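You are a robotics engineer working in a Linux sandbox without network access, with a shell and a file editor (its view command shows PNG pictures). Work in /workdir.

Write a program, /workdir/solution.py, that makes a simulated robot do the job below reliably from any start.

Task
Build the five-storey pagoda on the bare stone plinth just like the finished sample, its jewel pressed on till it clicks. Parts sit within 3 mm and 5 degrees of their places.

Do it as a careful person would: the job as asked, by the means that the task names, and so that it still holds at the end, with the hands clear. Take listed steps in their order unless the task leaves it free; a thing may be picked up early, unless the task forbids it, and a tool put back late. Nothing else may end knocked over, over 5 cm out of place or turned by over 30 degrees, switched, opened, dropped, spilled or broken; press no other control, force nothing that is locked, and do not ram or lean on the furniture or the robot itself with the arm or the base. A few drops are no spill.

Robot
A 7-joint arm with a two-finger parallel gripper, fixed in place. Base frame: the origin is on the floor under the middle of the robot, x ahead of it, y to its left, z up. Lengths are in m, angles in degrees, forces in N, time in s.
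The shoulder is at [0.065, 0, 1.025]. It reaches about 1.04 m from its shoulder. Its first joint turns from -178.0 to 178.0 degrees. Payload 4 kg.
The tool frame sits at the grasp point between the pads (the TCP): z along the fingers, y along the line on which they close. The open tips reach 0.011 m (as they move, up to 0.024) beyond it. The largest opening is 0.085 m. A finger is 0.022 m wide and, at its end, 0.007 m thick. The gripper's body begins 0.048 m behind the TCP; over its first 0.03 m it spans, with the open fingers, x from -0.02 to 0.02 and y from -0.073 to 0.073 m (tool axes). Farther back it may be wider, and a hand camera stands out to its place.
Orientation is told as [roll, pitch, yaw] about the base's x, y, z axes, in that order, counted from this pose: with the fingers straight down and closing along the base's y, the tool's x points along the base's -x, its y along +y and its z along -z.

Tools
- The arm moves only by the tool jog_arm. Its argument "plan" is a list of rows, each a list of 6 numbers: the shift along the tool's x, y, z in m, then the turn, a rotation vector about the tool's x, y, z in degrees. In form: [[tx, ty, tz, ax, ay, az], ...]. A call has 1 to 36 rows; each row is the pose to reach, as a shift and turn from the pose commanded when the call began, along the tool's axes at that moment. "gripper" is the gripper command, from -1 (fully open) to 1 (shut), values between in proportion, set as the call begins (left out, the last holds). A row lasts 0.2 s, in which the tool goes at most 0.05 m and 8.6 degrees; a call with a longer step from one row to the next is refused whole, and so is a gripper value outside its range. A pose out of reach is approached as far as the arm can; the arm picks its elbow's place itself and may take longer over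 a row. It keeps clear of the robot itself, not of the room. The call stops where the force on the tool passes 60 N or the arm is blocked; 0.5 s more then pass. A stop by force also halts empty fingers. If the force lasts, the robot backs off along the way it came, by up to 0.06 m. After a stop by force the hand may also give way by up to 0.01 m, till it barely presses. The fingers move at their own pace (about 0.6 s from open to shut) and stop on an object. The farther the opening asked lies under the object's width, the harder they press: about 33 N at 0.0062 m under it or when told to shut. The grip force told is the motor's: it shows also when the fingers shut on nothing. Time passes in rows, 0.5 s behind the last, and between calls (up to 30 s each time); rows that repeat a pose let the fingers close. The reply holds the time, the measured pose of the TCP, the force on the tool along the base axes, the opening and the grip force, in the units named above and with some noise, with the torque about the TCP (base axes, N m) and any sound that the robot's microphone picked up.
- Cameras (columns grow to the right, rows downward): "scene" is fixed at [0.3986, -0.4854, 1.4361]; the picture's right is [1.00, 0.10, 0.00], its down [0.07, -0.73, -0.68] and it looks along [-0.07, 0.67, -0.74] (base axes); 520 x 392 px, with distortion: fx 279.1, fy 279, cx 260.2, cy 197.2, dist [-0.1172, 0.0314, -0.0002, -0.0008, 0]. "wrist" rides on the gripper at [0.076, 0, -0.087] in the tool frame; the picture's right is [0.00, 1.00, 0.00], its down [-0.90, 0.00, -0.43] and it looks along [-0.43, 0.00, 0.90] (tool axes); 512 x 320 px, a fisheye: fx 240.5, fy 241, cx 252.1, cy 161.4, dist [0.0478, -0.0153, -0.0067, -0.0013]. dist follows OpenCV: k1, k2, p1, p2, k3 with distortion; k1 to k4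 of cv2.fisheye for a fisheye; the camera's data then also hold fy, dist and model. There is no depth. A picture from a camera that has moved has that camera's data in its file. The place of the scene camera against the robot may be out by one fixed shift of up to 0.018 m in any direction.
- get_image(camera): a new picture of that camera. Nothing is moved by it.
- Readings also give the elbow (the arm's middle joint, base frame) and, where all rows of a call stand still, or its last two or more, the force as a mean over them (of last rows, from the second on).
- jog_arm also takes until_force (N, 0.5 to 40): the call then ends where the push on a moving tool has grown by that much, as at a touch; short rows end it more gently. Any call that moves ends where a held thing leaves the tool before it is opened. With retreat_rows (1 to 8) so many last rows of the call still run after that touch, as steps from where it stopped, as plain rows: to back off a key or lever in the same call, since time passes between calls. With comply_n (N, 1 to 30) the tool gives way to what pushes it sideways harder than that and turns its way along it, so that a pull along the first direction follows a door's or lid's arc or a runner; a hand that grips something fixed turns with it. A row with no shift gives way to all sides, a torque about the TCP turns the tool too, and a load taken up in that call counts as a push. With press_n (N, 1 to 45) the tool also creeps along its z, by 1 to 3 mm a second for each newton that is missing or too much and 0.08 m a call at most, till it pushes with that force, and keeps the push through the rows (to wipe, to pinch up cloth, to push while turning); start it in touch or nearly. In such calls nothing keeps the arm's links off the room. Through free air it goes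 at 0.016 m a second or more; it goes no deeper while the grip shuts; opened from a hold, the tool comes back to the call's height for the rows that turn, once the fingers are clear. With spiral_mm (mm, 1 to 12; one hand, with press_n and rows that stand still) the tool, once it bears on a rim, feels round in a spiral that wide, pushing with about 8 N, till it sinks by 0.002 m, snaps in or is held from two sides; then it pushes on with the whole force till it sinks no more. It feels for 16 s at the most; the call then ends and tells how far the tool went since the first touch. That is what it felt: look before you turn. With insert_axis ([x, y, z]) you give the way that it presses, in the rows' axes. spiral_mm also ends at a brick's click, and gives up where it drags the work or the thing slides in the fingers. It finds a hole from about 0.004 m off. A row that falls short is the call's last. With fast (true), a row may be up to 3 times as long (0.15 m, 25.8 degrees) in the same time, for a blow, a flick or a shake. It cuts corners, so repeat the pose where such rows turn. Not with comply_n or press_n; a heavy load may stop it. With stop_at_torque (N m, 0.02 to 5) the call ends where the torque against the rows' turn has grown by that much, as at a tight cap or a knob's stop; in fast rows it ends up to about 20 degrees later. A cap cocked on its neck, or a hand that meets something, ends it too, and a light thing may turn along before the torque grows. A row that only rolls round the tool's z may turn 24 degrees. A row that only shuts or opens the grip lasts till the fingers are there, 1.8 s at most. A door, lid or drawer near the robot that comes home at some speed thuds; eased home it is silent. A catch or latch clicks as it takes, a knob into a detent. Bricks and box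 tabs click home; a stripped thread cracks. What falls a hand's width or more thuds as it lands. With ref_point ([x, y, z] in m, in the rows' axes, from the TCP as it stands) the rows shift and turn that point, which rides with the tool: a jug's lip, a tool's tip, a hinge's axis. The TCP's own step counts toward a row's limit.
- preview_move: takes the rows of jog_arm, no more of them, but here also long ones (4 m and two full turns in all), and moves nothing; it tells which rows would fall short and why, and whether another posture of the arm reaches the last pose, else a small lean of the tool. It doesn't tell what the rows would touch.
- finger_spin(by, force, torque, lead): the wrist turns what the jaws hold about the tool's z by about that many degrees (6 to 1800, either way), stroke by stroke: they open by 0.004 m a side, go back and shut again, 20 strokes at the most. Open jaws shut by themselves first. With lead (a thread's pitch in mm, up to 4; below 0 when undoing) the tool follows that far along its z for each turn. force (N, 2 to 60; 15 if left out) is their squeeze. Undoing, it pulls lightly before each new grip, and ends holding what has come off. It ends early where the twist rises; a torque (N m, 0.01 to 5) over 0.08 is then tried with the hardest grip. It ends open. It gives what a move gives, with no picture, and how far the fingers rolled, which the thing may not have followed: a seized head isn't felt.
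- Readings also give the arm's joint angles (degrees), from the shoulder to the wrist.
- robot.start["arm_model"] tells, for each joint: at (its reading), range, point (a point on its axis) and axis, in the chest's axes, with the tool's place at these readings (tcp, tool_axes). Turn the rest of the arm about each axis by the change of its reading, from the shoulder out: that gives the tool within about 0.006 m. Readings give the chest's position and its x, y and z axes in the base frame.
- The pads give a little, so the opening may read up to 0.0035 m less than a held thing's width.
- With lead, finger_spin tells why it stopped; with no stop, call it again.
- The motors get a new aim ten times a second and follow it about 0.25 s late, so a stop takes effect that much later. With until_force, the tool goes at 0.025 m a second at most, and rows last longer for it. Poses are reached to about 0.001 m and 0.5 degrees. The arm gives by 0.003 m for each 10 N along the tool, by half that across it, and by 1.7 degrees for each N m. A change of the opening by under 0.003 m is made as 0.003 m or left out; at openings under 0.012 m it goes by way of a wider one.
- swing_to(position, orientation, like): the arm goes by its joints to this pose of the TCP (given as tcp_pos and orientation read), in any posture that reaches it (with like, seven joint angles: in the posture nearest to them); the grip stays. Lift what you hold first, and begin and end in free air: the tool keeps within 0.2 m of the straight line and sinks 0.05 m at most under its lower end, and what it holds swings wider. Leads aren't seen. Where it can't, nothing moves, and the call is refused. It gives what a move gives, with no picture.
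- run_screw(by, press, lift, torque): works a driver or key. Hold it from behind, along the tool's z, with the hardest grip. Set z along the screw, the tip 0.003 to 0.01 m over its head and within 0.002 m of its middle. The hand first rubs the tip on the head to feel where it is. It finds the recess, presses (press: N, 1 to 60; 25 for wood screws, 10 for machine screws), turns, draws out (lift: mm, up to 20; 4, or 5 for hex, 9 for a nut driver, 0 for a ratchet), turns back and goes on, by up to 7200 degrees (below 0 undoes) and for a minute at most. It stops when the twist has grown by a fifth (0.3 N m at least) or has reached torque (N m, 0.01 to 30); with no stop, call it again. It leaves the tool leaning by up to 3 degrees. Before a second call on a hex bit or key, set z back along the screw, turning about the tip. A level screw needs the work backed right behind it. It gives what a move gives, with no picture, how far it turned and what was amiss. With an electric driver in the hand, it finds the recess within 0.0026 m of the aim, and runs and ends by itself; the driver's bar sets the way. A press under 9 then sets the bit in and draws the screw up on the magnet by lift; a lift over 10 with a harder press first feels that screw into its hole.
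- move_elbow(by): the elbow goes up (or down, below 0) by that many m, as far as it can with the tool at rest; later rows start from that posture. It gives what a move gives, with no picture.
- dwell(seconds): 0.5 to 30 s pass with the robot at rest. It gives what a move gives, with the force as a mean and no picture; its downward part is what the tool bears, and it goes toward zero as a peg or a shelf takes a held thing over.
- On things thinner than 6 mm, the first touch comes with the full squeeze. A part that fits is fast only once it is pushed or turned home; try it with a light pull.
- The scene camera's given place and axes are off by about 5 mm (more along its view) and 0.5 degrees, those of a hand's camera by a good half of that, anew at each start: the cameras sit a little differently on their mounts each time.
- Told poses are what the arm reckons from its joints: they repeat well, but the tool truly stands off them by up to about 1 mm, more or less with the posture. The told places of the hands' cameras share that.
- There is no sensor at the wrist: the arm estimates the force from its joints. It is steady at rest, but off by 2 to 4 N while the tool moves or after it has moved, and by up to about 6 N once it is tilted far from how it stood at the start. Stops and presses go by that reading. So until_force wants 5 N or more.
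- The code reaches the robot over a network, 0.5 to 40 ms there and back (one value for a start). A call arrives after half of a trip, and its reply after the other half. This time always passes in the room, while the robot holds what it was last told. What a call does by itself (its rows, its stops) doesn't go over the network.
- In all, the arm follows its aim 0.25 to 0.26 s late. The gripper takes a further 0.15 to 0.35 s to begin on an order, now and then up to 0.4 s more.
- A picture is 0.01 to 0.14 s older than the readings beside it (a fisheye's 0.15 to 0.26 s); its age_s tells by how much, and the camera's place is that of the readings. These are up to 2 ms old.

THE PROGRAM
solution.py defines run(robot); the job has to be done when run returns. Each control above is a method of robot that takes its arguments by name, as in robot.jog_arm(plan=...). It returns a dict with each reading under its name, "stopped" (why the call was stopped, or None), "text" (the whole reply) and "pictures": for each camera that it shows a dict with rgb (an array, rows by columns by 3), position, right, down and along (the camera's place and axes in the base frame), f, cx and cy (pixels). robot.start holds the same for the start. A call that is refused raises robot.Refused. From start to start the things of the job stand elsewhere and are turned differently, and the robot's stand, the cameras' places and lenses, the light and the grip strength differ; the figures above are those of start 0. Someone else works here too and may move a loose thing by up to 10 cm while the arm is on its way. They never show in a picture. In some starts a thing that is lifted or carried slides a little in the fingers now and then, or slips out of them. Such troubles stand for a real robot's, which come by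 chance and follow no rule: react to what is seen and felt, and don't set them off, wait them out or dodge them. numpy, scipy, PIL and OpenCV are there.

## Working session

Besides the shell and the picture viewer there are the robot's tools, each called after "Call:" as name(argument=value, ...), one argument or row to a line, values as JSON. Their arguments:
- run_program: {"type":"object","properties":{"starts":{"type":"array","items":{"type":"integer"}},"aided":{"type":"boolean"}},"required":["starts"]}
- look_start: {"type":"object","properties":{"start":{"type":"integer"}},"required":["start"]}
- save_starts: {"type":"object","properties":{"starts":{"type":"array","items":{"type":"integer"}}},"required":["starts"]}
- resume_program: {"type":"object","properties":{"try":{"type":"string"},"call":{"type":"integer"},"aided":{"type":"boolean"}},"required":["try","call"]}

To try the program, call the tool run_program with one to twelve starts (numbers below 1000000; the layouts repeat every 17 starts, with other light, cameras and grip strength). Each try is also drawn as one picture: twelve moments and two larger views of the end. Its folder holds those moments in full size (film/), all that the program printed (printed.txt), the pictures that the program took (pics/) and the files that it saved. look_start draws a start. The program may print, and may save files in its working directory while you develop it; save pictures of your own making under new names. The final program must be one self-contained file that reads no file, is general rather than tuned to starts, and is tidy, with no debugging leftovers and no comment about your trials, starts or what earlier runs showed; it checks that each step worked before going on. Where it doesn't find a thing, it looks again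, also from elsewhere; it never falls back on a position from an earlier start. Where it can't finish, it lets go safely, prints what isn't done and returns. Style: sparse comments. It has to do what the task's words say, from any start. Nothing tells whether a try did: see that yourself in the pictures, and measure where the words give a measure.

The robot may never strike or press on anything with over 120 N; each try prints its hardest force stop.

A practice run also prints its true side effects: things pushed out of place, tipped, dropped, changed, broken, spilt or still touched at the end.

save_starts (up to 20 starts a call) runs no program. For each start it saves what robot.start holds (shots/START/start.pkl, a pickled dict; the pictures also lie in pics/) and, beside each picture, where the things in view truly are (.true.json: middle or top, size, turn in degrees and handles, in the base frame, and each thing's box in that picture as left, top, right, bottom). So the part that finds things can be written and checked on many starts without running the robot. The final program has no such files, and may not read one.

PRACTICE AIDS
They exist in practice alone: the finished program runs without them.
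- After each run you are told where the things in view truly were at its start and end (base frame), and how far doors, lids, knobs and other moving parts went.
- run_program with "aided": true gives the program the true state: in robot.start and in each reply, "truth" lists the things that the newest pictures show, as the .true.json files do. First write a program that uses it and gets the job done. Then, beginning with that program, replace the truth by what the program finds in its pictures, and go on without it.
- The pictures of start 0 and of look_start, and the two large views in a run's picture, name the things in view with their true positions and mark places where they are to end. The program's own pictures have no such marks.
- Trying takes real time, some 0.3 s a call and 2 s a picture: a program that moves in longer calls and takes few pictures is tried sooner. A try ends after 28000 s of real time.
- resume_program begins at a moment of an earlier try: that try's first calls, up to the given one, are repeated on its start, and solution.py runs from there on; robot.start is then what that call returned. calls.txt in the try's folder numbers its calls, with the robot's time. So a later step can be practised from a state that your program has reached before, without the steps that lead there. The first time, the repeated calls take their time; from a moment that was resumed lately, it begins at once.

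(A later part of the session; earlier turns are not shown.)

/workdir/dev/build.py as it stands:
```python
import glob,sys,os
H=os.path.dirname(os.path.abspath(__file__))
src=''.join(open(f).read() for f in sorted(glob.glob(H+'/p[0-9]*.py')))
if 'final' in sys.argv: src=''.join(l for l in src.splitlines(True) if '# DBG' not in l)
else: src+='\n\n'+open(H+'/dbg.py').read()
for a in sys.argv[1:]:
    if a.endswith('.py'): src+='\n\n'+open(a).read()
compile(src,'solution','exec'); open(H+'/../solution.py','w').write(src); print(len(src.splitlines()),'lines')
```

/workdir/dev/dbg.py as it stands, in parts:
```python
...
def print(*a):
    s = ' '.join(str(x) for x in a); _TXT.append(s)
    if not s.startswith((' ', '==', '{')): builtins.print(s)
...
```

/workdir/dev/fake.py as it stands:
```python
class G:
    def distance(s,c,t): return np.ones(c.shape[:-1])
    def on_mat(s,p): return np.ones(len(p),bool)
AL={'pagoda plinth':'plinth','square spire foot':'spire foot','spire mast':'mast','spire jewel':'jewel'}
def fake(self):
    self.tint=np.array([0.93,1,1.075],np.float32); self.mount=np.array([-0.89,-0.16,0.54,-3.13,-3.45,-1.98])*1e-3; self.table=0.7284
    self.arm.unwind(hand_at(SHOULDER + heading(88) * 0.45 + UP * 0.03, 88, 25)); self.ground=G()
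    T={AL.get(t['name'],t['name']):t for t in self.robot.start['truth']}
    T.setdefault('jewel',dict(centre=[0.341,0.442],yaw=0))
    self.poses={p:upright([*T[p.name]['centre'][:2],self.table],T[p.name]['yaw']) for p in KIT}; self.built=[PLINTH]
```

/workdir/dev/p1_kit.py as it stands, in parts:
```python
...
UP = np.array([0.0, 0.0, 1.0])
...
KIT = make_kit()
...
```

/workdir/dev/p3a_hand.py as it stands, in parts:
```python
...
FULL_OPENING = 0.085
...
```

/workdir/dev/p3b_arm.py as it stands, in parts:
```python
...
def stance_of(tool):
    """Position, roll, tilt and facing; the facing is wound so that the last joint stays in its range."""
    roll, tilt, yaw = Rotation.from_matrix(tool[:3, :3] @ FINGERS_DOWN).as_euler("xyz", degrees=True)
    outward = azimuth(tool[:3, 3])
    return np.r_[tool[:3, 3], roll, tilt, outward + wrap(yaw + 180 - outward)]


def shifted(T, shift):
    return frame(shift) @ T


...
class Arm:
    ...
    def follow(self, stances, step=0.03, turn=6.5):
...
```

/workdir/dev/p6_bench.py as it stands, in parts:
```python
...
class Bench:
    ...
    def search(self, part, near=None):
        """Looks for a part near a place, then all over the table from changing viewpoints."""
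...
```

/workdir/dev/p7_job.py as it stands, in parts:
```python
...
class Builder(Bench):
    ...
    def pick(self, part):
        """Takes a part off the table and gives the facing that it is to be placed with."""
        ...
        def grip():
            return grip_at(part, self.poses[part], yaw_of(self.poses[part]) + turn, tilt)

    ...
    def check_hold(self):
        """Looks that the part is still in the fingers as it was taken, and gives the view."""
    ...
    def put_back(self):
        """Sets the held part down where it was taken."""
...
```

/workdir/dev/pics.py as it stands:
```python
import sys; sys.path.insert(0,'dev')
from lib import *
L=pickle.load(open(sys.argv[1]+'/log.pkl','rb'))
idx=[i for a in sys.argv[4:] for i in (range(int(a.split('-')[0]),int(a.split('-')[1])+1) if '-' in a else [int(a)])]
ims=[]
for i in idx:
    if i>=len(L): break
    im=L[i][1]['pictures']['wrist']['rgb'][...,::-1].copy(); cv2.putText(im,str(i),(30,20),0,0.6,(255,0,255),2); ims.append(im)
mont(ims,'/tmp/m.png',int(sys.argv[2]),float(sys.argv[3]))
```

```bash
cd /workdir; grep -v "^   go\|^   pic" runs/013_start0/trace.txt | cut -c1-200 | head -260
```

```text
  sorted 15 22 17 ['jewel', 'smallest storey', 'smallest roof', 'small roof', 'lotus collar', 'small storey', 'large storey', 'plinth', 'flame ornament', 'nine-ring sleeve', 'mast', 'large roof', 'lar
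calib [-1.05 -0.27  0.38 -3.58 -2.29 -2.41 -1.37] rms 0.20873234459800785 70 sway 0.04696339367095726
  sorted 25 23 17 ['jewel', 'plinth', 'large storey', 'smallest storey', 'smallest roof', 'small roof', 'lotus collar', 'small storey', 'flame ornament', 'nine-ring sleeve', 'mast', 'large roof', 'lar
  sorted 4 1 1 ['spire foot']
    jewel [341.1 441.6 728.6] [0. 0. 0.]
    plinth [458.1 412.3 728.6] [ 0.   0.  32.4]
    large storey [594.  181.7 728.6] [-0.  -0.  46.2]
    smallest storey [229.3 570.9 728.6] [ 0. -0. 25.]
    smallest roof [738.5 192.8 728.6] [-0.  -0.   3.2]
    small roof [280.4 649.5 728.6] [ 0.  -0.   2.5]
    lotus collar [634.5  77.5 728.6] [0. 0. 0.]
    small storey [263.9 457.5 728.6] [ 0.  -0.  25.6]
    flame ornament [313.2 398.2 728.6] [-0.   0.  43.2]
    nine-ring sleeve [379.4 325.6 728.6] [-0.  0. -0.]
    mast [695.5  33.9 728.6] [-0. -0.  0.]
    large roof [572.8 311.3 728.6] [ 0.  -0.  60.6]
    largest roof [370.8 534.6 728.6] [-0.  -0.  46.1]
    medium storey [833.8  79.8 728.6] [ 0.   0.  13.8]
    medium roof [152.5 739.8 728.6] [ 0.   0.  19.4]
    largest storey [473.  601.9 728.6] [ 0.   0.  27.1]
    spire foot [794.4  17.8 728.6] [-0.   0.  45.3]
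== largest storey 116.2
  plan [ 1.93 21.   27.1  32.43  0.07]
  fit [473.  602.1 728.6] [ 0.  -0.  27.1] 0.89 279
   down [0.09 0.59 0.79] [ 0.2   0.   -0.15] F [-0.4, 0.7, -1.3] open 0.0751 0.2  
  fit [473.9 601.9 728.6] [ 0. -0. 27.] 0.70 458
   shut  F [-0.3, -0.1, -2.4] open 0.0553 32.6  
  hold 0.7 px 0.83/0.85 [-0.1  0.1 -0. ] [-0.2  0.4 -0. ] 0.0553
  hold 0.6 px 0.84/0.85 [ 0.2  0.  -0. ] [ 0.1 -0.   0. ] 0.0553
  hold 0.3 px 0.86/0.85 [-0.1  0.  -0. ] [0.1 0.3 0. ] 0.0553
  top [458.4 412.4 728.8] [ 0.   0.  32.5] 0.91 235 was [458.1 412.3 728.6] [ 0.   0.  32.4]
  hold 0.8 px 0.84/0.85 [-0.3  0.   0.3] [0.  0.4 0. ] 0.0553
   entry [-0.16 -0.13  0.45] [ 0.    0.2  -0.02] F [0.2, 0.6, 0.3] open 0.0547 32.8  
   in [ 0.44 -0.03 -0.15] [0.   0.1  0.08] F [0.7, 0.4, -0.3] open 0.0547 33.2 stopped in row 2: the force on the tool chang 
  top [457.8 412.4 748.3] [-0.  -0.  32.8] 0.93 287 was [458.9 412.4 748.8] [ 0.   0.  32.6]
== largest roof 150.1
  plan [ 0.68  0.   46.13 32.52  0.06]
  fit [370.9 533.8 728.6] [-0.   0.  46.6] 0.76 112
   down [0.14 0.27 0.16] [ 0.1  -0.1  -0.03] F [-0.3, 0.6, 1.0] open 0.0553 0.1  
  fit [371.1 533.4 728.6] [-0.   0.  46.1] 0.69 159
   shut  F [-0.4, 0.4, 1.0] open 0.0348 33.3  
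  hold 0.7 px 0.95/0.94 [ 0.   0.2 -0.3] [-0.2 -0.2 -0. ] 0.0348
  hold 0.4 px 0.94/0.94 [0.2 0.  0.1] [-0.3 -0.1 -0.1] 0.0348
  hold 0.4 px 0.94/0.94 [-0.1  0.1 -0.1] [-0.1  0.1 -0. ] 0.0348
  top [457.9 412.2 748. ] [ 0.   0.  32.8] 0.91 341 was [457.8 412.4 748.3] [-0.  -0.  32.8]
  hold 0.5 px 0.93/0.94 [ 0.  -0.1 -0.4] [-0.2 -0.2 -0.1] 0.0348
   entry [ 0.26 -0.   -0.35] [0.2  0.1  0.08] F [-0.8, 1.9, -1.1] open 0.0348 32.9  
   in [-0.24 -0.1   0.75] [ 0.1   0.   -0.22] F [0.5, -0.3, 0.1] open 0.0348 32.5 stopped in row 3: the force on the tool chang 
  top [457.6 412.9 780.9] [-0.   0.  32.5] 0.76 89 was [457.9 412.1 780. ] [ 0.   0.  32.3]
== large storey 181.6
  plan [ 0.77  0.   46.24 32.52  0.07]
  fit [593.8 181.7 728.6] [-0.  -0.  46.3] 0.81 241
   down [0.35 0.74 0.56] [ 0.3  0.  -0.3] F [-0.6, -1.6, -0.7] open 0.07 0.0  
  fit [594.5 181.7 728.6] [ 0.  -0.  46.1] 0.80 403
   shut  F [0.7, -0.8, -1.1] open 0.05 33.4  
  hold 1.2 px 0.83/0.84 [-0.   0.5 -0.1] [-0.  -0.2 -0. ] 0.05
  hold 1.1 px 0.86/0.84 [-0.3  0.1  0.3] [-0.5  0.3  0. ] 0.05
  hold 0.8 px 0.86/0.84 [-0.2  0.3 -0.1] [-0.2  0.4 -0.1] 0.05
  top [457.8 412.5 781.1] [-0.   0.  32.4] 0.87 231 was [457.6 412.9 780.9] [-0.   0.  32.5]
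  hold 0.7 px 0.85/0.84 [-0.1  0.1  0.3] [-0.4  0.2 -0. ] 0.05
   entry [-0.17  0.08  0.13] [-0.2  -0.2  -0.22] F [-0.3, -0.2, 0.0] open 0.05 32.8  
   in [ 0.23  0.48 -0.47] [0.3  0.2  0.38] F [-0.7, -2.0, 4.7] open 0.05 32.3  
  top [458.2 413.4 797.4] [-0. -0. 33.] 0.88 232 was [458.5 412.8 798.1] [ 0.   0.  32.9]
== large roof 213.2
  plan [ 0.79  0.   60.57 32.52  0.05]
  fit [572.5 310.9 728.6] [ 0.   0.  60.4] 0.79 95
   down [ 0.45 -0.95 -0.2 ] [-0.3   0.1  -0.07] F [0.3, 0.3, 1.2] open 0.05 0.1  
  fit [573.1 310.7 728.6] [-0.   0.  61.1] 0.83 138
   shut  F [-1.0, 0.6, -1.2] open 0.0299 33.0  
  hold 0.3 px 0.97/0.97 [0.2 0.  0.1] [-0.  0.  0.] 0.0299
  hold 1.1 px 0.96/0.97 [-0.2  0.4  0.3] [-0.2 -0.2  0. ] 0.0299
  hold 0.6 px 0.96/0.97 [-0.2  0.1  0.1] [ 0.1 -0.1  0. ] 0.0299
  top [458.3 413.2 797.7] [-0.  -0.  33.1] 0.92 282 was [458.2 413.4 797.4] [-0. -0. 33.]
  hold 0.5 px 0.92/0.97 [-0.2  0.1  0.2] [-0.3  0.3 -0. ] 0.0299
   entry [0.34 0.52 0.46] [-0.3   0.1   0.08] F [-1.3, 0.2, -1.0] open 0.0299 33.1  
   in [-0.16 -0.28  0.16] [0.2  0.1  0.08] F [0.1, 0.0, -0.1] open 0.0299 32.8 stopped in row 3: the force on the tool chang 
  top [457.9 413.3 822.2] [-0.   0.  32.7] 0.84 57 was [458.3 412.6 821.7] [ 0.   0.  32.6]
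== medium storey 245.5
  plan [ 1.69 21.   13.8  32.52  0.07]
  fit [834.1  79.1 728.6] [ 0.   0.  13.5] 0.96 205
   down [0.31 0.07 0.43] [-0.1  -0.   -0.06] F [-0.4, -1.3, 0.3] open 0.0648 0.0  
  fit [834.2  79.2 728.6] [ 0.  -0.  13.5] 0.80 324
   shut  F [-2.0, -0.8, -1.7] open 0.0452 32.9  
  hold 0.4 px 0.87/0.87 [ 0.1  0.1 -0.2] [-0.  0. -0.] 0.0449
  hold 0.6 px 0.87/0.87 [ 0.3  0.1 -0. ] [ 0.1 -0.2 -0. ] 0.0449
  hold 0.8 px 0.87/0.87 [0.4 0.4 0.2] [ 0.2 -0.   0. ] 0.0449
  top [458.1 413.4 821.9] [-0.  0. 33.] 0.88 59 was [457.9 413.3 822.2] [-0.   0.  32.7]
  hold 0.5 px 0.87/0.87 [-0.1  0.1 -0.5] [ 0.   0.2 -0. ] 0.0449
   entry [-0.62 -0.32  0.22] [ 0.1  -0.2  -0.12] F [-0.6, -1.5, -1.3] open 0.0449 33.1  
   in [ 0.08  0.48 -0.48] [-0.1   0.2   0.38] F [-1.1, 0.6, 5.1] open 0.0449 33.2  
  top [457.9 413.7 838.8] [-0. -0. 33.] 0.97 173 was [458.3 413.7 838.9] [ 0.   0.  32.9]
== medium roof 281.9
  plan [  1.47  14.   109.36  32.52   0.05]
  fit [152.7 740.1 728.6] [ 0.   0.  20.2] 0.76 77
   down [-0.83 -0.29  0.76] [0.   0.2  0.27] F [-0.2, -1.0, 0.5] open 0.0461 0.0  
  fit [152.4 740.4 728.6] [ 0.   0.  20.5] 0.75 121
   shut  F [0.2, -1.2, -0.1] open 0.026 32.9  
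  hold 0.5 px 0.91/0.94 [-0.  -0.2  0.2] [ 0.1 -0.2 -0. ] 0.026
  hold 1.2 px 0.87/0.94 [-0.5  0.   1.3] [-0.1 -0.1  0. ] 0.026
  hold 1.6 px 0.76/0.94 [-0.  -1.1 -2.2] [ 0.8 -0.2  0. ] 0.026
  top [457.8 414.  838.7] [ 0.  -0.  33.1] 0.91 261 was [457.9 413.7 838.8] [-0. -0. 33.]
  hold 1.9 px 0.95/0.94 [-0.  -0.3  1.4] [0.2 0.3 0.1] 0.026
   entry [0.31 0.   0.21] [ 0.   -0.1  -0.02] F [0.9, -0.7, 0.3] open 0.026 32.9  
   in [-0.09 -0.4  -0.19] [ 0.    0.   -0.02] F [-1.2, -1.6, 0.9] open 0.026 32.9 stopped in row 2: the force on the tool chang 
  top [456.8 412.7 862.9] [  0.   -0.  -57.6] 0.87 48 was [457.8 413.4 862.7] [  0.    0.  -57.5]
== small storey 315.9
  plan [ 0.86  0.   25.57 32.52  0.06]
  fit [263.5 457.8 728.6] [ 0.  -0.  25.5] 0.82 184
   down [ 0.55 -0.47 -0.96] [-0.1  -0.5   0.36] F [-1.8, 1.1, 1.0] open 0.06 0.1  
  fit [264.2 457.7 728.6] [ 0.  -0.  25.6] 0.83 313
   shut  F [-1.8, 1.2, 1.2] open 0.0399 33.0  
  hold 0.6 px 0.83/0.84 [-0.  -0.   0.3] [-0.2 -0.  -0. ] 0.0399
  hold 0.5 px 0.86/0.84 [ 0.4 -0.1  0.3] [-0.4  0.1  0.1] 0.0399
  hold 0.9 px 0.88/0.84 [ 0.2 -0.1  0.8] [-0.1  0.4 -0. ] 0.0399
  top [456.7 413.1 862.6] [  0.   -0.  -57.6] 0.86 118 was [456.8 412.7 862.9] [  0.   -0.  -57.6]
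  hold 0.8 px 0.86/0.84 [ 0.6 -0.1  1. ] [-0.3  0.1  0. ] 0.0399
   entry [ 0.36 -0.01 -0.62] [-0.1  -0.3   0.18] F [-1.1, -0.7, -0.4] open 0.0399 33.0  
   in [ 0.16  0.49 -0.22] [ 0.1   0.1  -0.32] F [-2.0, -0.2, 4.3] open 0.0399 32.6  
  top [456.6 413.3 879.8] [ 0.   0.  32.2] 0.96 146 was [457.1 413.5 879.6] [ 0.   0.  32.2]
== small roof 347.4
  plan [ 0.94  0.   92.46 32.52  0.04]
  fit [280.9 649.5 728.6] [ 0.  -0.   3.1] 0.75 69
   down [-0.46 -0.11 -0.6 ] [-0.4 -0.3  0. ] F [-0.4, -0.7, 1.1] open 0.042 0.0  
  fit [280.5 649.9 728.6] [-0. -0.  4.] 0.76 101
   shut  F [-0.8, 0.9, 0.6] open 0.0219 32.9  
  hold 0.4 px 0.92/0.94 [ 0.   0.  -0.2] [-0.  -0.1 -0. ] 0.0219
  hold 0.7 px 0.93/0.94 [ 0.  -0.4 -0.4] [0.4 0.2 0. ] 0.0219
  hold 0.7 px 0.93/0.94 [ 0.  -0.4 -0.3] [ 0.4  0.1 -0. ] 0.0219
  top [456.4 413.7 879.3] [ 0.  0. 32.] 0.95 285 was [456.6 413.3 879.8] [ 0.   0.  32.2]
  hold 0.9 px 0.93/0.94 [ 0.  -0.4 -0.1] [ 0.4  0.1 -0. ] 0.0219
   entry [-0.18  0.4   0.56] [-0.1  -0.3  -0.02] F [-0.3, -0.1, -1.9] open 0.0219 32.5  
   in [ 0.22 -0.1  -0.04] [ 0.1   0.2  -0.02] F [-0.3, -1.4, 5.4] open 0.0219 32.9  
  top [456.1 412.7 903.5] [  0.    0.  -57.3] 0.87 36 was [457.  413.4 903.3] [  0.    0.  -57.5]
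== smallest storey 381.5
  plan [  0.87   0.   115.05  32.52   0.06]
  fit [228.6 571.1 728.6] [ 0.  -0.  24.9] 0.86 159
   down [-0.1   0.04  0.46] [ 0.1   0.   -0.21] F [-1.6, -0.4, 0.5] open 0.0553 0.1  
  fit [228.9 571.3 728.6] [ 0. -0. 25.] 0.76 263
   shut  F [-1.5, -0.4, 0.5] open 0.0348 32.5  
  hold 0.3 px 0.70/0.67 [ 0.1 -0.3 -0.3] [ 0.  -0.2  0. ] 0.0348
  hold 1.5 px 0.77/0.67 [-0.4 -0.3 -0.4] [ 0.3 -0.4  0. ] 0.0348
  hold 1.4 px 0.82/0.67 [-0.4 -0.3  0.4] [-0.1 -0.5 -0.1] 0.0348
  top [456.3 412.9 903.6] [  0.    0.  -57.3] 0.77 111 was [456.1 412.7 903.5] [  0.    0.  -57.3]
  hold 1.6 px 0.79/0.67 [-0.1 -0.7 -0.1] [ 0.1 -0.4 -0.1] 0.0348
   entry [-0.68 -0.2   0.14] [-0.    0.    0.18] F [-0.4, 1.0, -1.3] open 0.0348 32.4  
   in [ 0.12  0.4  -0.66] [0.   0.1  0.18] F [-1.4, -0.4, 3.6] open 0.0348 32.7  
  top [456.2 413.4 920.5] [  0.   -0.  -57.3] 0.85 142 was [456.7 413.3 920.6] [  0.    0.  -57.3]
== smallest roof 416.5
  plan [ 1.03  7.    3.23 32.52  0.04]
  fit [738.7 192.8 728.6] [-0.  -0.   3.7] 0.85 55
   down [ 0.47  0.35 -0.91] [0.   0.2  0.28] F [0.2, 0.3, 0.1] open 0.0376 0.1  
  fit [738.6 193.2 728.6] [-0.  -0.   3.2] 0.76 82
   shut  F [0.3, 0.8, -1.6] open 0.018 32.5  
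  hold 0.2 px 0.85/0.88 [-0.2  0.  -0.4] [-0.  -0.1  0. ] 0.018
  hold 1.4 px 0.86/0.88 [-0.9  0.  -3. ] [ 0.2 -0.5  0. ] 0.018
  hold 1.2 px 0.87/0.88 [-1.   0.  -3.2] [-0.1 -0.6 -0. ] 0.018
  top [456.2 413.5 920.2] [  0.    0.  -57.3] 0.91 232 was [456.2 413.4 920.5] [  0.   -0.  -57.3]
  hold 3.9 px 0.96/0.88 [-0.5  0.  -5. ] [ 0.3 -0.3  0. ] 0.018
the smallest roof slid in the fingers; trying again
   put back [ 0.4  -0.15  3.1 ] [0.1  0.2  0.15] F [-0.1, 1.8, -0.4] open 0.018 33.2 stopped in row 3: the force on the tool chang 
  moved spire foot
  sorted 1 2 2 ['smallest roof']
  sorted 1 1 1 []
  sorted 4 1 1 ['spire foot']
  plan [ 1.04  7.    2.14 32.52  0.04]
  fit [737.7 193.3 728.6] [ 0.  -0.   3.7] 0.84 54
   down [-0.2  -0.79  0.29] [ 0.1  -0.4  -0.06] F [-0.1, 1.4, 0.3] open 0.0384 0.0  
  fit [738.1 192.5 728.6] [ 0.  -0.   3.7] 0.77 82
   shut  F [0.0, 1.3, 0.6] open 0.018 33.0  
  hold 0.6 px 0.88/0.86 [-0.3 -0.  -0.1] [ 0.2 -0.2  0. ] 0.018
  hold 5.8 px 0.95/0.86 [-0.1  0.4 -6. ] [-0.5  0.  -0. ] 0.018
the smallest roof slid in the fingers; trying again
   put back [ 0.7   0.58 10.5 ] [ 0.   -0.5   0.09] F [-0.2, 0.2, -1.3] open 0.0 22.8 stopped in row 3: the force on the tool chang 
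  moved spire foot
  sorted 1 2 2 ['smallest roof']
  sorted 1 1 1 []
  sorted 4 1 1 ['spire foot']
  plan [ 1.03  7.    2.27 32.52  0.04]
  fit [739.2 185.  728.6] [ 0.  -0.   3.4] 0.83 54
   down [-0.11  0.42 -0.31] [ 0.    0.2  -0.21] F [-0.3, 1.0, -0.1] open 0.0376 0.0  
  fit [739.9 184.9 728.6] [ 0.  -0.   3.2] 0.77 82
   shut  F [-0.7, 0.7, -0.1] open 0.018 32.6  
  hold 0.5 px 0.92/0.89 [-0.3 -0.  -0.4] [ 0.1 -0.2  0. ] 0.018
  hold 1.3 px 0.94/0.89 [-0.5 -0.  -2.2] [-0.1 -0.3 -0. ] 0.018
  hold 1.3 px 0.96/0.89 [-0.5 -0.  -2.3] [-0.2 -0.3 -0. ] 0.018
  top [456.2 413.6 920.6] [  0.    0.  -57.2] 0.90 280 was [456.2 413.5 920.2] [  0.    0.  -57.3]
  hold 1.2 px 0.92/0.89 [-0.5 -0.  -2.2] [-0.3 -0.3 -0. ] 0.018
   entry [0.85 0.65 0.3 ] [-0.1   0.    0.08] F [-0.8, -1.6, -1.5] open 0.018 32.6  
   in [-0.05 -0.05 -0.6 ] [ 0.2   0.1  -0.22] F [0.2, -0.1, 3.8] open 0.018 32.4  
  top [456.3 413.  944.7] [ 0.  -0.  32.2] 0.89 21 was [456.5 413.3 944.6] [ 0.   0.  32.3]
== spire foot 568.6
  plan [ 1.59 14.   45.34 32.52  0.05]
  fit [795.2  18.  728.6] [ 0.   0.  44.9] 0.67 83
   down [-0.64 -0.21  0.46] [-0.2   0.5  -0.01] F [-0.6, 0.4, 0.0] open 0.0464 0.0  
  fit [795.3  17.2 728.6] [ 0.   0.  44.9] 0.88 125
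   shut  F [-0.9, 1.2, 0.2] open 0.026 32.5  
  hold 0.2 px 0.99/0.99 [ 0.1 -0.  -0.1] [0. 0. 0.] 0.026
  hold 0.5 px 0.95/0.99 [ 0.  -0.  -0.3] [0.4 0.  0.1] 0.026
  hold 0.4 px 0.97/0.99 [-0.1 -0.  -0.4] [0.5 0.  0.1] 0.026
  top [456.3 413.4 944.4] [ 0. -0. 32.] 0.91 64 was [456.3 413.  944.7] [ 0.  -0.  32.2]
  hold 0.5 px 0.72/0.99 [0.2 0.  0.3] [ 0.6 -0.1  0.1] 0.026
   entry [ 0.26  0.19 -0.71] [-0.1  -0.2  -0.02] F [0.7, 0.8, -1.4] open 0.026 33.1  
   in [ 0.36 -0.31 -0.41] [ 0.    0.1  -0.12] F [0.3, -0.6, 3.7] open 0.026 33.2  
  top [456.7 413.1 961.3] [ 0.   0.  32.6] 0.87 51 was [456.9 413.  961.4] [ 0.   0.  32.4]
== mast 604.7
  plan [ 0.53  0.    0.   47.52  0.03]
  fit [695.1  33.7 728.6] [-0.  0. -0.] 0.71 88
   down [ 0.17 -0.04  0.15] [0.  0.3 0. ] F [-1.3, 0.0, -0.6] open 0.0257 0.0  
  fit [695.3  33.5 728.6] [ 0.  0. -0.] 0.64 178
   shut  F [-1.3, -0.1, -0.5] open 0.006 31.0  
  hold 1.0 px 0.96/0.93 [ 0.1  0.  -0.4] [ 0.  0. -0.] 0.006
  hold 2.2 px 0.84/0.93 [ 0.3 -0.  -0.8] [-0. -0. -0.] 0.006
  hold 2.3 px 0.93/0.93 [ 0.4 -0.2 -0.8] [ 0.1 -0.  -0. ] 0.006
  top [456.8 413.3 961.1] [ 0.   0.  32.1] 0.72 128 was [456.7 413.1 961.3] [ 0.   0.  32.6]
  hold 7.7 px 0.43/0.93 [ 1.4  1.  -2.3] [-1.5 -0.  -0. ] 0.006
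the mast slid in the fingers; trying again
   put back [0.1  0.04 0.1 ] [0.1 0.1 0. ] F [-0.3, 0.4, -0.6] open 0.006 31.4 stopped in row 2: the force on the tool chang 
  sorted 1 1 1 ['mast']
  plan [ 0.53  0.   -0.   47.52  0.03]
  fit [694.8  33.6 728.6] [ 0.  0. -0.] 0.70 89
   down [ 0.36 -0.11  0.35] [0.1 0.  0.4] F [-0.6, 0.6, 0.0] open 0.0257 0.1  
  fit [695.5  33.5 728.6] [ 0.  0. -0.] 0.66 177
   shut  F [-0.7, 0.6, 0.0] open 0.006 31.1  
  hold 0.3 px 0.94/0.93 [-0.1  0.1 -0.2] [0.1 0.  0. ] 0.006
  hold 2.5 px 0.89/0.93 [ 0.3 -0.2 -1. ] [ 0.1 -0.   0. ] 0.006
  hold 2.8 px 0.92/0.93 [ 0.4 -0.2 -1.1] [ 0.1 -0.   0. ] 0.006
  top [456.1 412.9 960.3] [ 0.   0.  31.8] 0.81 123 was [456.8 413.3 961.1] [ 0.   0.  32.1]
  hold 8.3 px 0.44/0.93 [ 1.6  0.6 -2.7] [-1.1 -0.   0. ] 0.006
the mast slid in the fingers; trying again
   put back [0.2  0.02 0.  ] [ 0.1  0.1 -0.2] F [-0.2, 0.3, 1.5] open 0.006 31.0 stopped in row 2: the force on the tool chang 
  sorted 1 1 1 ['mast']
  plan [ 0.53  0.   -0.   47.52  0.03]
  fit [695.1  33.9 728.6] [ 0.  0. -0.] 0.72 89
   down [ 0.89 -0.03  0.25] [-0.2  0.  -0.2] F [-2.7, 0.1, 0.0] open 0.0257 0.0  
  fit [695.8  33.5 728.6] [ 0.  0. -0.] 0.58 179
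   shut  F [-2.9, 0.0, 0.0] open 0.006 31.5  
  hold 0.9 px 0.92/0.90 [-0.1  0.   0.4] [ 0.1  0.  -0. ] 0.006
  hold 0.4 px 0.83/0.90 [0.2 0.1 0.3] [ 0.  -0.1 -0. ] 0.006
  hold 0.8 px 0.92/0.90 [0.3 0.4 0.1] [ 0.1 -0.1  0. ] 0.006
  top [456.1 413.  960.2] [ 0.   0.  31.8] 0.80 127 was [456.1 412.9 960.3] [ 0.   0.  31.8]
  hold 8.7 px 0.44/0.90 [ 1.8  1.5 -2.9] [-1.1 -0.2  0. ] 0.006
the mast slid in the fingers; trying again
   put back [ 0.5  -0.29 -0.2 ] [ 0.1 -0.1 -0.1] F [-2.4, 0.3, 3.7] open 0.006 31.6  
  sorted 1 1 1 ['mast']
  plan [ 0.53  0.    0.   47.52  0.03]
  fit [695.2  33.6 728.6] [ 0.  0. -0.] 0.70 89
   down [ 0.08 -0.06  0.05] [ 0.1  0.  -0.1] F [-1.0, 1.2, 0.3] open 0.0264 0.0  
  fit [695.3  33.2 728.6] [ 0.  0. -0.] 0.70 179
   shut  F [-0.5, 1.0, 0.0] open 0.006 31.0  
  hold 0.7 px 0.96/0.94 [ 0.1 -0.1 -0.2] [0. 0. 0.] 0.006
  hold 1.5 px 0.90/0.94 [ 0.3  0.3 -0.6] [ 0.  -0.1  0. ] 0.006
  hold 1.7 px 0.94/0.94 [ 0.3  0.4 -0.6] [ 0.1 -0.1  0. ] 0.006
  top [455.8 412.9 960.4] [ 0.   0.  32.1] 0.78 123 was [456.1 413.  960.2] [ 0.   0.  31.8]
  hold 10.5 px 0.49/0.94 [ 1.9  0.9 -3.6] [-1.4 -0.   0. ] 0.006
the mast slid in the fingers; trying again
   put back [-0.2  0.3  0.1] [0.3 0.1 0. ] F [-1.1, 1.1, -0.2] open 0.006 31.6 stopped in row 2: the force on the tool chang 
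  sorted 1 1 1 ['mast']
  plan [ 0.53  0.   -0.   47.52  0.03]
  fit [695.1  33.9 728.6] [ 0.  0. -0.] 0.73 89
   down [-0.35 -0.24 -0.85] [ 0.3  0.2 -0.1] F [0.1, 1.8, 0.2] open 0.0264 0.0  
```

View /workdir/runs/013_start0/film.png

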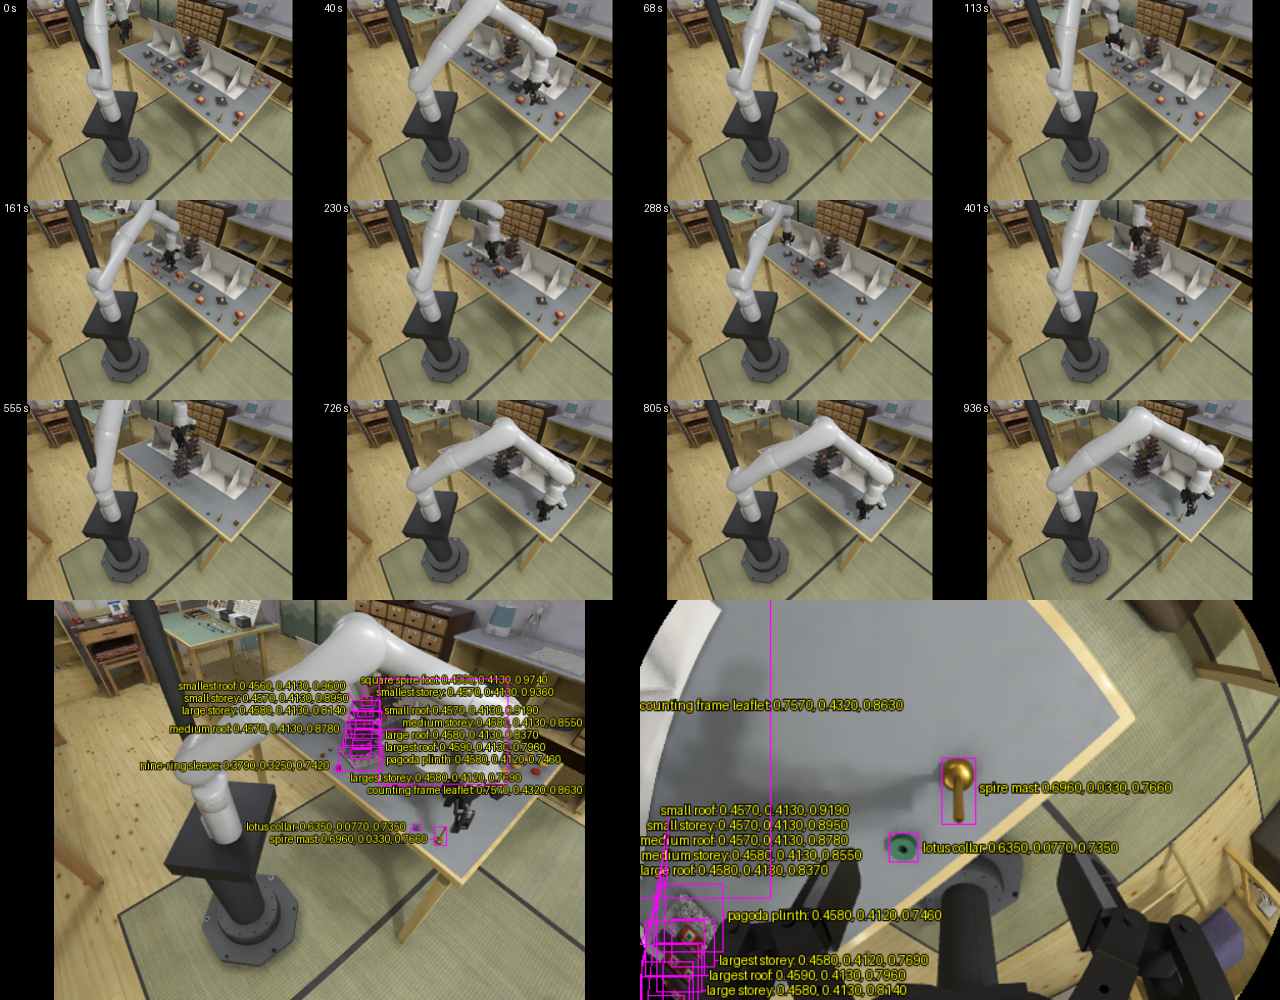

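```bash
cd /workdir; ls -ld --time-style=full-iso runs/007*/film.png runs/009*/film.png runs/013*/film.png runs/013*/solution.py| cut -c30-; grep -n "pic\|moved\|==\|slid" runs/013_start0/trace.txt | awk '/smallest roof 4/{p=1} p' | head -70 | tr '\n' ' '; cat runs/009*/printed.txt | grep -i "left\|==" | head -30
```

```text
177 1970-01-01 00:00:00.000000000 +0000 runs/007_start0/film.png
174 1970-01-01 00:00:00.000000000 +0000 runs/007_start1/film.png
030 1970-01-01 00:00:00.000000000 +0000 runs/007_start2/film.png
943 1970-01-01 00:00:00.000000000 +0000 runs/007_start3/film.png
243 1970-01-01 00:00:00.000000000 +0000 runs/007_start4/film.png
136 1970-01-01 00:00:00.000000000 +0000 runs/007_start5/film.png
363 1970-01-01 00:00:00.000000000 +0000 runs/007_start6/film.png
314 1970-01-01 00:00:00.000000000 +0000 runs/007_start7/film.png
624 1970-01-01 00:00:00.000000000 +0000 runs/007_start8/film.png
305 1970-01-01 00:00:00.000000000 +0000 runs/009_start0/film.png
485 1970-01-01 00:00:00.000000000 +0000 runs/013_start0/film.png
817 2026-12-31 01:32:12.516019076 +0000 runs/013_start0/solution.py
310:== smallest roof 416.5 313:   pic 101 call 279 316:   pic 102 call 284 319:   pic 103 call 286 320:   pic 104 call 288 323:   pic 105 call 290 326:   pic 106 call 292 330:   pic 107 call 294 332:the smallest roof slid in the fingers; trying again 336:   pic 108 call 302 337:  moved spire foot 340:   pic 109 call 304 343:   pic 110 call 306 345:   pic 111 call 308 347:   pic 112 call 310 349:   pic 113 call 312 353:   pic 114 call 315 356:   pic 115 call 320 359:   pic 116 call 322 360:   pic 117 call 324 363:   pic 118 call 326 365:the smallest roof slid in the fingers; trying again 369:   pic 119 call 335 370:  moved spire foot 373:   pic 120 call 337 376:   pic 121 call 339 378: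   pic 122 call 341 380:   pic 123 call 343 382:   pic 124 call 345 386:   pic 125 call 348 389:   pic 126 call 353 392:   pic 127 call 355 393:   pic 128 call 357 396:   pic 129 call 359 399:   pic 130 call 361 403:   pic 131 call 363 407:   pic 132 call 370 409:== spire foot 568.6 412:   pic 133 call 372 415:   pic 134 call 377 418:   pic 135 call 379 419:   pic 136 call 381 422:   pic 137 call 384 425:   pic 138 call 386 429:   pic 139 call 388 433:   pic 140 call 394 435:== mast 604.7 438:   pic 141 call 396 441:   pic 142 call 401 444:   pic 143 call 403 445:   pic 144 call 405 448:   pic 145 call 407 451:   pic 146 call 409 455:   pic 147 call 411 457:the mast slid in the fingers; trying again 461:   pic 148 call 419 465:   pic 149 call 421 468:   pic 150 call 426 471:   pic 151 call 428 472:   pic 152 call 430 475:   pic 153 call 432 478:   pic 154 call 434 482:   pic 155 call 436 484:the mast slid in the fingers; trying again 488:   pic 156 call 444 492:   pic 157 call 446 495:   pic 158 call 451 498:   pic 159 call 453 499:   pic 160 call 455 502:   pic 161 call 457 == largest storey
== largest roof
== large storey
== large roof
STOP stopped in row 3: the held thing left the tool; the commanded pose is now the measured one
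== medium storey
== medium roof
== small storey
== small roof
== smallest storey
== smallest roof
STOP stopped in row 5: the held thing left the tool; the commanded pose is now the measured one
== spire foot
== mast
== lotus collar
== nine-ring sleeve
== flame ornament
== jewel
   lifted [329.  437.9 772.5] [1.6, 9.4, 120.2] F [-0.3, 0.7, 0.1] None open 0.0116 32.4 stopped in row 3: the held thing left the tool; the commanded pose is now the measured one []
STOP stopped in row 3: the held thing left the tool; the commanded pose is now the measured one
```

```bash
cd /workdir; python dev/pics.py runs/013_start0 3 0.9 103 105 107 108 116 118 141-147 140
```

```text
(no output)
```

View /tmp/m.png

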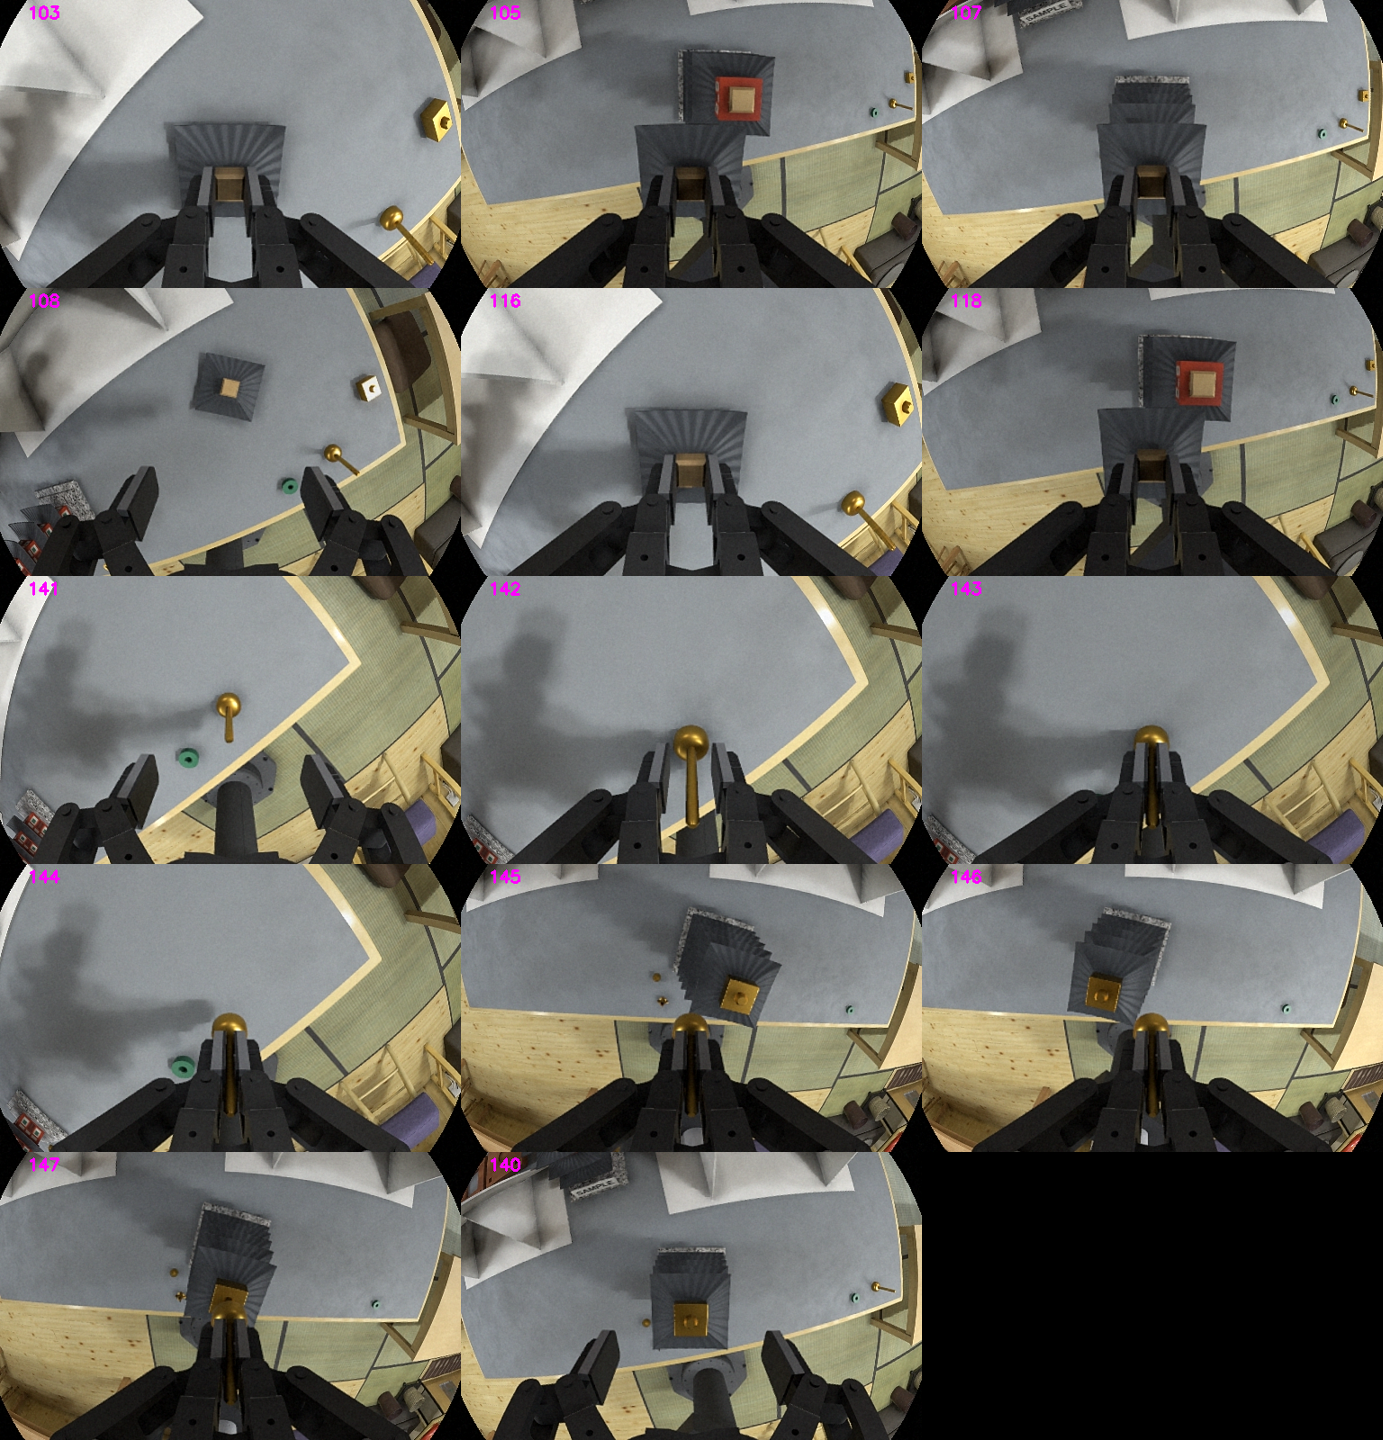

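```bash
cd /workdir; cat > dev/ex7.py <<'E'
class Builder(Builder):
    def plan_grip(self,part):
        r=super().plan_grip(part); return (self.TILT,)+r[1:]
    def build(self):
        fake(self); arm=self.arm
        for name,tilt in (('smallest roof',7),('smallest roof',14),('small roof',7),('smallest roof',7),('large roof',7)):
            part=[p for p in KIT if p.name==name][0]; self.TILT=tilt
            print('==',name,tilt,arm.reading['t'])
            try:
                self.pick(part); t0=arm.tool
                for k,d in enumerate(([0,0,0.1],[-0.15,0,0.1],[-0.15,0.,0.2],[0,0,0.1],[0,0,0.02])):
                    st=arm.follow([stance_of(shifted(t0,np.array(d)))])
                    print('  leg',k,st,arm.reading['t'],arm.opening)
                    try: self.check_hold()
                    except Setback as e:
                        print('  ',e)
                        if 'out' in str(e): raise
                self.put_back()
            except Setback as e: print('  ',e)
            self.held=None; arm.follow([stance_of(shifted(arm.tool,UP*0.08))]); arm.grip(FULL_OPENING)
            try: self.search(part,self.origin[:3,3])
            except Trouble: return
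E
python dev/build.py dev/fake.py dev/ex7.py
```

```text
1264 lines
```

Call:
run_program(
  starts=[0],
  aided=true,
)

```text
start 0: the program crashed; ended at 47 s after 29 calls; force stops 0; side effects: none; picture: runs/014_start0/film.png
truly, at the start (base frame, m): pagoda plinth middle [0.459, 0.412, 0.746], turned -58.0 degrees; largest storey middle [0.474, 0.602, 0.749], turned -63.0 degrees; largest roof middle [0.371, 0.534, 0.744], turned -44.0 degrees; large storey middle [0.594, 0.181, 0.745], turned 46.0 degrees; large roof middle [0.573, 0.311, 0.744], turned -30.0 degrees; medium storey middle [0.834, 0.079, 0.745], turned 104.0 degrees; medium roof middle [0.153, 0.74, 0.744], turned -70.0 degrees; small storey middle [0.264, 0.457, 0.745], turned 116.0 degrees; small roof middle [0.281, 0.649, 0.744], turned -176.0 degrees; smallest storey middle [0.229, 0.57, 0.745], turned -155.0 degrees; smallest roof middle [0.739, 0.192, 0.744], turned -87.0 degrees; square spire foot middle [0.795, 0.017, 0.741], turned 135.0 degrees; spire mast middle [0.696, 0.033, 0.766], turned 162.0 degrees; lotus collar middle [0.635, 0.077, 0.735], turned 115.0 degrees; nine-ring sleeve middle [0.379, 0.325, 0.742], turned -24.0 degrees; flame ornament middle [0.314, 0.398, 0.738], turned 43.0 degrees
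truly, at the end (base frame, m): pagoda plinth middle [0.459, 0.412, 0.746], turned -58.0 degrees; largest storey middle [0.474, 0.602, 0.749], turned -63.0 degrees; largest roof middle [0.371, 0.534, 0.744], turned -44.0 degrees; large storey middle [0.594, 0.181, 0.745], turned 46.0 degrees; large roof middle [0.573, 0.311, 0.744], turned -30.0 degrees; medium storey middle [0.834, 0.079, 0.745], turned 104.0 degrees; medium roof middle [0.153, 0.74, 0.744], turned -70.0 degrees; small storey middle [0.264, 0.457, 0.745], turned 116.0 degrees; small roof middle [0.281, 0.649, 0.744], turned -176.0 degrees; smallest storey middle [0.229, 0.57, 0.745], turned -155.0 degrees; smallest roof middle [0.74, 0.192, 0.744], turned -87.0 degrees; square spire foot middle [0.795, 0.017, 0.741], turned 135.0 degrees; spire mast middle [0.696, 0.033, 0.766], turned 162.0 degrees; lotus collar middle [0.635, 0.077, 0.735], turned 115.0 degrees; nine-ring sleeve middle [0.379, 0.325, 0.742], turned -24.0 degrees; flame ornament middle [0.314, 0.398, 0.738], turned 43.0 degrees
Traceback (most recent call last):
  File "solution.py", line 1190, in run
    builder.build()
    ~~~~~~~~~~~~~^^
  File "solution.py", line 1263, in build
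    try: self.search(part,self.origin[:3,3])
         ~~~~~~~~~~~^^^^^^^^^^^^^^^^^^^^^^^^
  File "solution.py", line 936, in search
    for side in np.linspace(ground.ends[0] + 0.2, ground.ends[1] - 0.2, 4)]
                            ^^^^^^^^^^^
AttributeError: 'G' object has no attribute 'ends'
```

```bash
cd /workdir; grep -v "^   go\|^   pic\|fit \|sorted" runs/014_start0/trace.txt | cut -c1-160
```

```text
== smallest roof 7 5.2
  plan [ 1.03  7.    3.   32.    0.04]
   down [-0.4  -0.12  0.52] [-0.1 -0.3  0.2] F [0.8, 0.2, 0.3] open 0.0376 0.0  
   shut  F [0.9, 0.5, 0.2] open 0.018 32.7  
  hold 0.4 px 0.93/0.94 [ 0.   0.1 -0.1] [-0.1  0.2  0. ] 0.018
  leg 0 None 24.5 0.018
  hold 0.6 px 0.91/0.94 [ 0.   0.  -0.5] [-0.   0.3  0. ] 0.018
  leg 1 None 26.9 0.018
  hold 0.4 px 0.91/0.94 [-0.   0.3  0.2] [-0.2  0.  -0. ] 0.018
  leg 2 None 28.9 0.018
  hold 0.1 px 0.92/0.94 [-0.   0.1  0.3] [-0.1 -0.1 -0. ] 0.018
  leg 3 None 31.4 0.018
  hold 0.4 px 0.91/0.94 [-0.  -0.1  0.3] [0. 0. 0.] 0.018
  leg 4 None 33.2 0.018
  hold 0.3 px 0.94/0.94 [-0.  -0.1  0.1] [ 0.  -0.1 -0. ] 0.018
   put back [ 0.67  0.03 -0.4 ] [-0.1  -0.    0.03] F [0.8, -1.1, 5.8] open 0.018 32.8  
```

```bash
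cd /workdir; sed -n 310,408p runs/013_start0/trace.txt | grep "go \|hold" | cut -c1-160; sed -n 286,296p runs/013_start0/calls.txt | cut -c1-300; ls runs/013_start0/film | head -20
```

```text
   go [0.74 0.19 0.84 0.   7.   3.23] 3 [20.8, 60.3, 12.8, 45.9, -10.4, 68.0, -8.6] 
  hold 0.2 px 0.85/0.88 [-0.2  0.  -0.4] [-0.  -0.1  0. ] 0.018
   go [ 0.39  0.42  1.02  0.    7.3  32.52] 3 [55.8, 27.6, 5.0, 75.4, -0.2, 70.2, -19.0] 
  hold 1.4 px 0.86/0.88 [-0.9  0.  -3. ] [ 0.2 -0.5  0. ] 0.018
   go [ 0.44  0.35  1.02  0.    7.3  32.52] 1 [47.3, 24.6, 5.4, 80.2, -1.1, 68.1, -9.8] 
  hold 1.2 px 0.87/0.88 [-1.   0.  -3.2] [-0.1 -0.6 -0. ] 0.018
   go [ 0.46  0.41  1.01  0.    7.3  32.52] 1 [49.8, 32.2, 4.9, 69.2, -1.0, 71.6, -12.6] 
  hold 3.9 px 0.96/0.88 [-0.5  0.  -5. ] [ 0.3 -0.3  0. ] 0.018
   go [0.74 0.19 0.83 0.   7.3  3.25] 3 [20.8, 60.2, 12.2, 47.5, -9.8, 65.9, -8.5] 
   go [ 0.69  0.18  0.89  0.   10.   15.97] 1 [19.5, 47.6, 7.9, 63.2, -7.2, 59.4, 4.2] 
   go [ 0.69  0.18  0.89  0.   10.   15.97] 1 [19.4, 47.5, 7.9, 63.2, -7.2, 59.5, 4.3] 
   go [ 0.65  0.14  0.92  0.   10.   13.15] 1 [17.3, 38.4, 8.2, 75.4, -6.8, 56.7, 5.5] 
   go [ 0.42  0.3   0.91  0.   20.   39.62] 1 [39.2, 19.5, 0.0, 114.8, -0.1, 25.8, 0.4] 
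   go [ 0.26  0.51  0.92  0.   10.   68.7 ] 1 [63.9, 31.9, -6.9, 88.2, 5.0, 50.0, -3.8] 
   go [ 0.07  0.68  0.91  0.   20.   89.38] 1 [83.0, 43.6, -11.3, 71.4, 10.8, 46.3, -7.0] 
   go [0.74 0.19 0.84 0.   7.   2.14] 3 [20.4, 60.0, 10.7, 46.0, -8.2, 67.7, -10.5] 
  hold 0.6 px 0.88/0.86 [-0.3 -0.  -0.1] [ 0.2 -0.2  0. ] 0.018
   go [ 0.39  0.42  1.02  0.1   6.7  32.52] 3 [54.4, 27.6, 2.8, 75.4, 1.0, 70.6, -19.6] 
  hold 5.8 px 0.95/0.86 [-0.1  0.4 -6. ] [-0.5  0.  -0. ] 0.018
   go [0.74 0.19 0.83 0.1  6.7  3.71] 3 [20.1, 60.1, 10.3, 47.5, -8.0, 66.1, -8.9] 
   go [ 0.69  0.18  0.89  0.   10.   15.91] 1 [19.6, 47.5, 8.0, 63.2, -7.0, 59.7, 4.1] 
   go [ 0.69  0.18  0.89  0.   10.   15.91] 1 [19.5, 47.4, 8.0, 63.5, -7.0, 59.5, 4.2] 
   go [ 0.65  0.14  0.92  0.   10.   13.15] 1 [17.5, 38.5, 8.3, 75.4, -6.6, 56.6, 5.2] 
   go [ 0.42  0.3   0.91  0.   20.   39.62] 1 [39.2, 19.4, 0.0, 115.1, -0.2, 25.3, 0.3] 
   go [ 0.26  0.51  0.92  0.   10.   68.7 ] 1 [63.9, 31.8, -6.8, 88.1, 4.7, 50.4, -3.2] 
   go [ 0.07  0.68  0.91  0.   20.   89.38] 1 [83.2, 43.3, -11.0, 71.9, 10.7, 45.6, -6.8] 
   go [0.74 0.19 0.84 0.   7.   2.27] 3 [20.1, 59.8, 11.6, 46.3, -8.7, 67.7, -9.6] 
  hold 0.5 px 0.92/0.89 [-0.3 -0.  -0.4] [ 0.1 -0.2  0. ] 0.018
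   go [ 0.39  0.42  1.02  0.    7.3  32.52] 3 [53.5, 27.4, 1.2, 75.6, 1.9, 70.1, -20.4] 
  hold 1.3 px 0.94/0.89 [-0.5 -0.  -2.2] [-0.1 -0.3 -0. ] 0.018
   go [ 0.44  0.35  1.02  0.    7.3  32.52] 1 [44.8, 24.5, 1.6, 80.6, 0.7, 67.7, -11.0] 
  hold 1.3 px 0.96/0.89 [-0.5 -0.  -2.3] [-0.2 -0.3 -0. ] 0.018
   go [ 0.45  0.41  1.01  0.    7.3  32.52] 1 [49.0, 32.1, 3.5, 69.2, -0.3, 71.6, -13.5] 
  hold 1.2 px 0.92/0.89 [-0.5 -0.  -2.2] [-0.3 -0.3 -0. ] 0.018
286 430.0 s get_image
287 431.8 s jog_arm
288 431.8 s get_image
289 437.2 s jog_arm
290 437.2 s get_image
291 439.0 s jog_arm
292 439.0 s get_image
293 440.8 s jog_arm
294 440.8 s get_image
295 446.2 s jog_arm
296 451.2 s jog_arm
00_0s.png
01_40s.png
02_68s.png
03_113s.png
04_161s.png
05_230s.png
06_288s.png
07_401s.png
08_555s.png
09_726s.png
10_805s.png
11_936s.png
```

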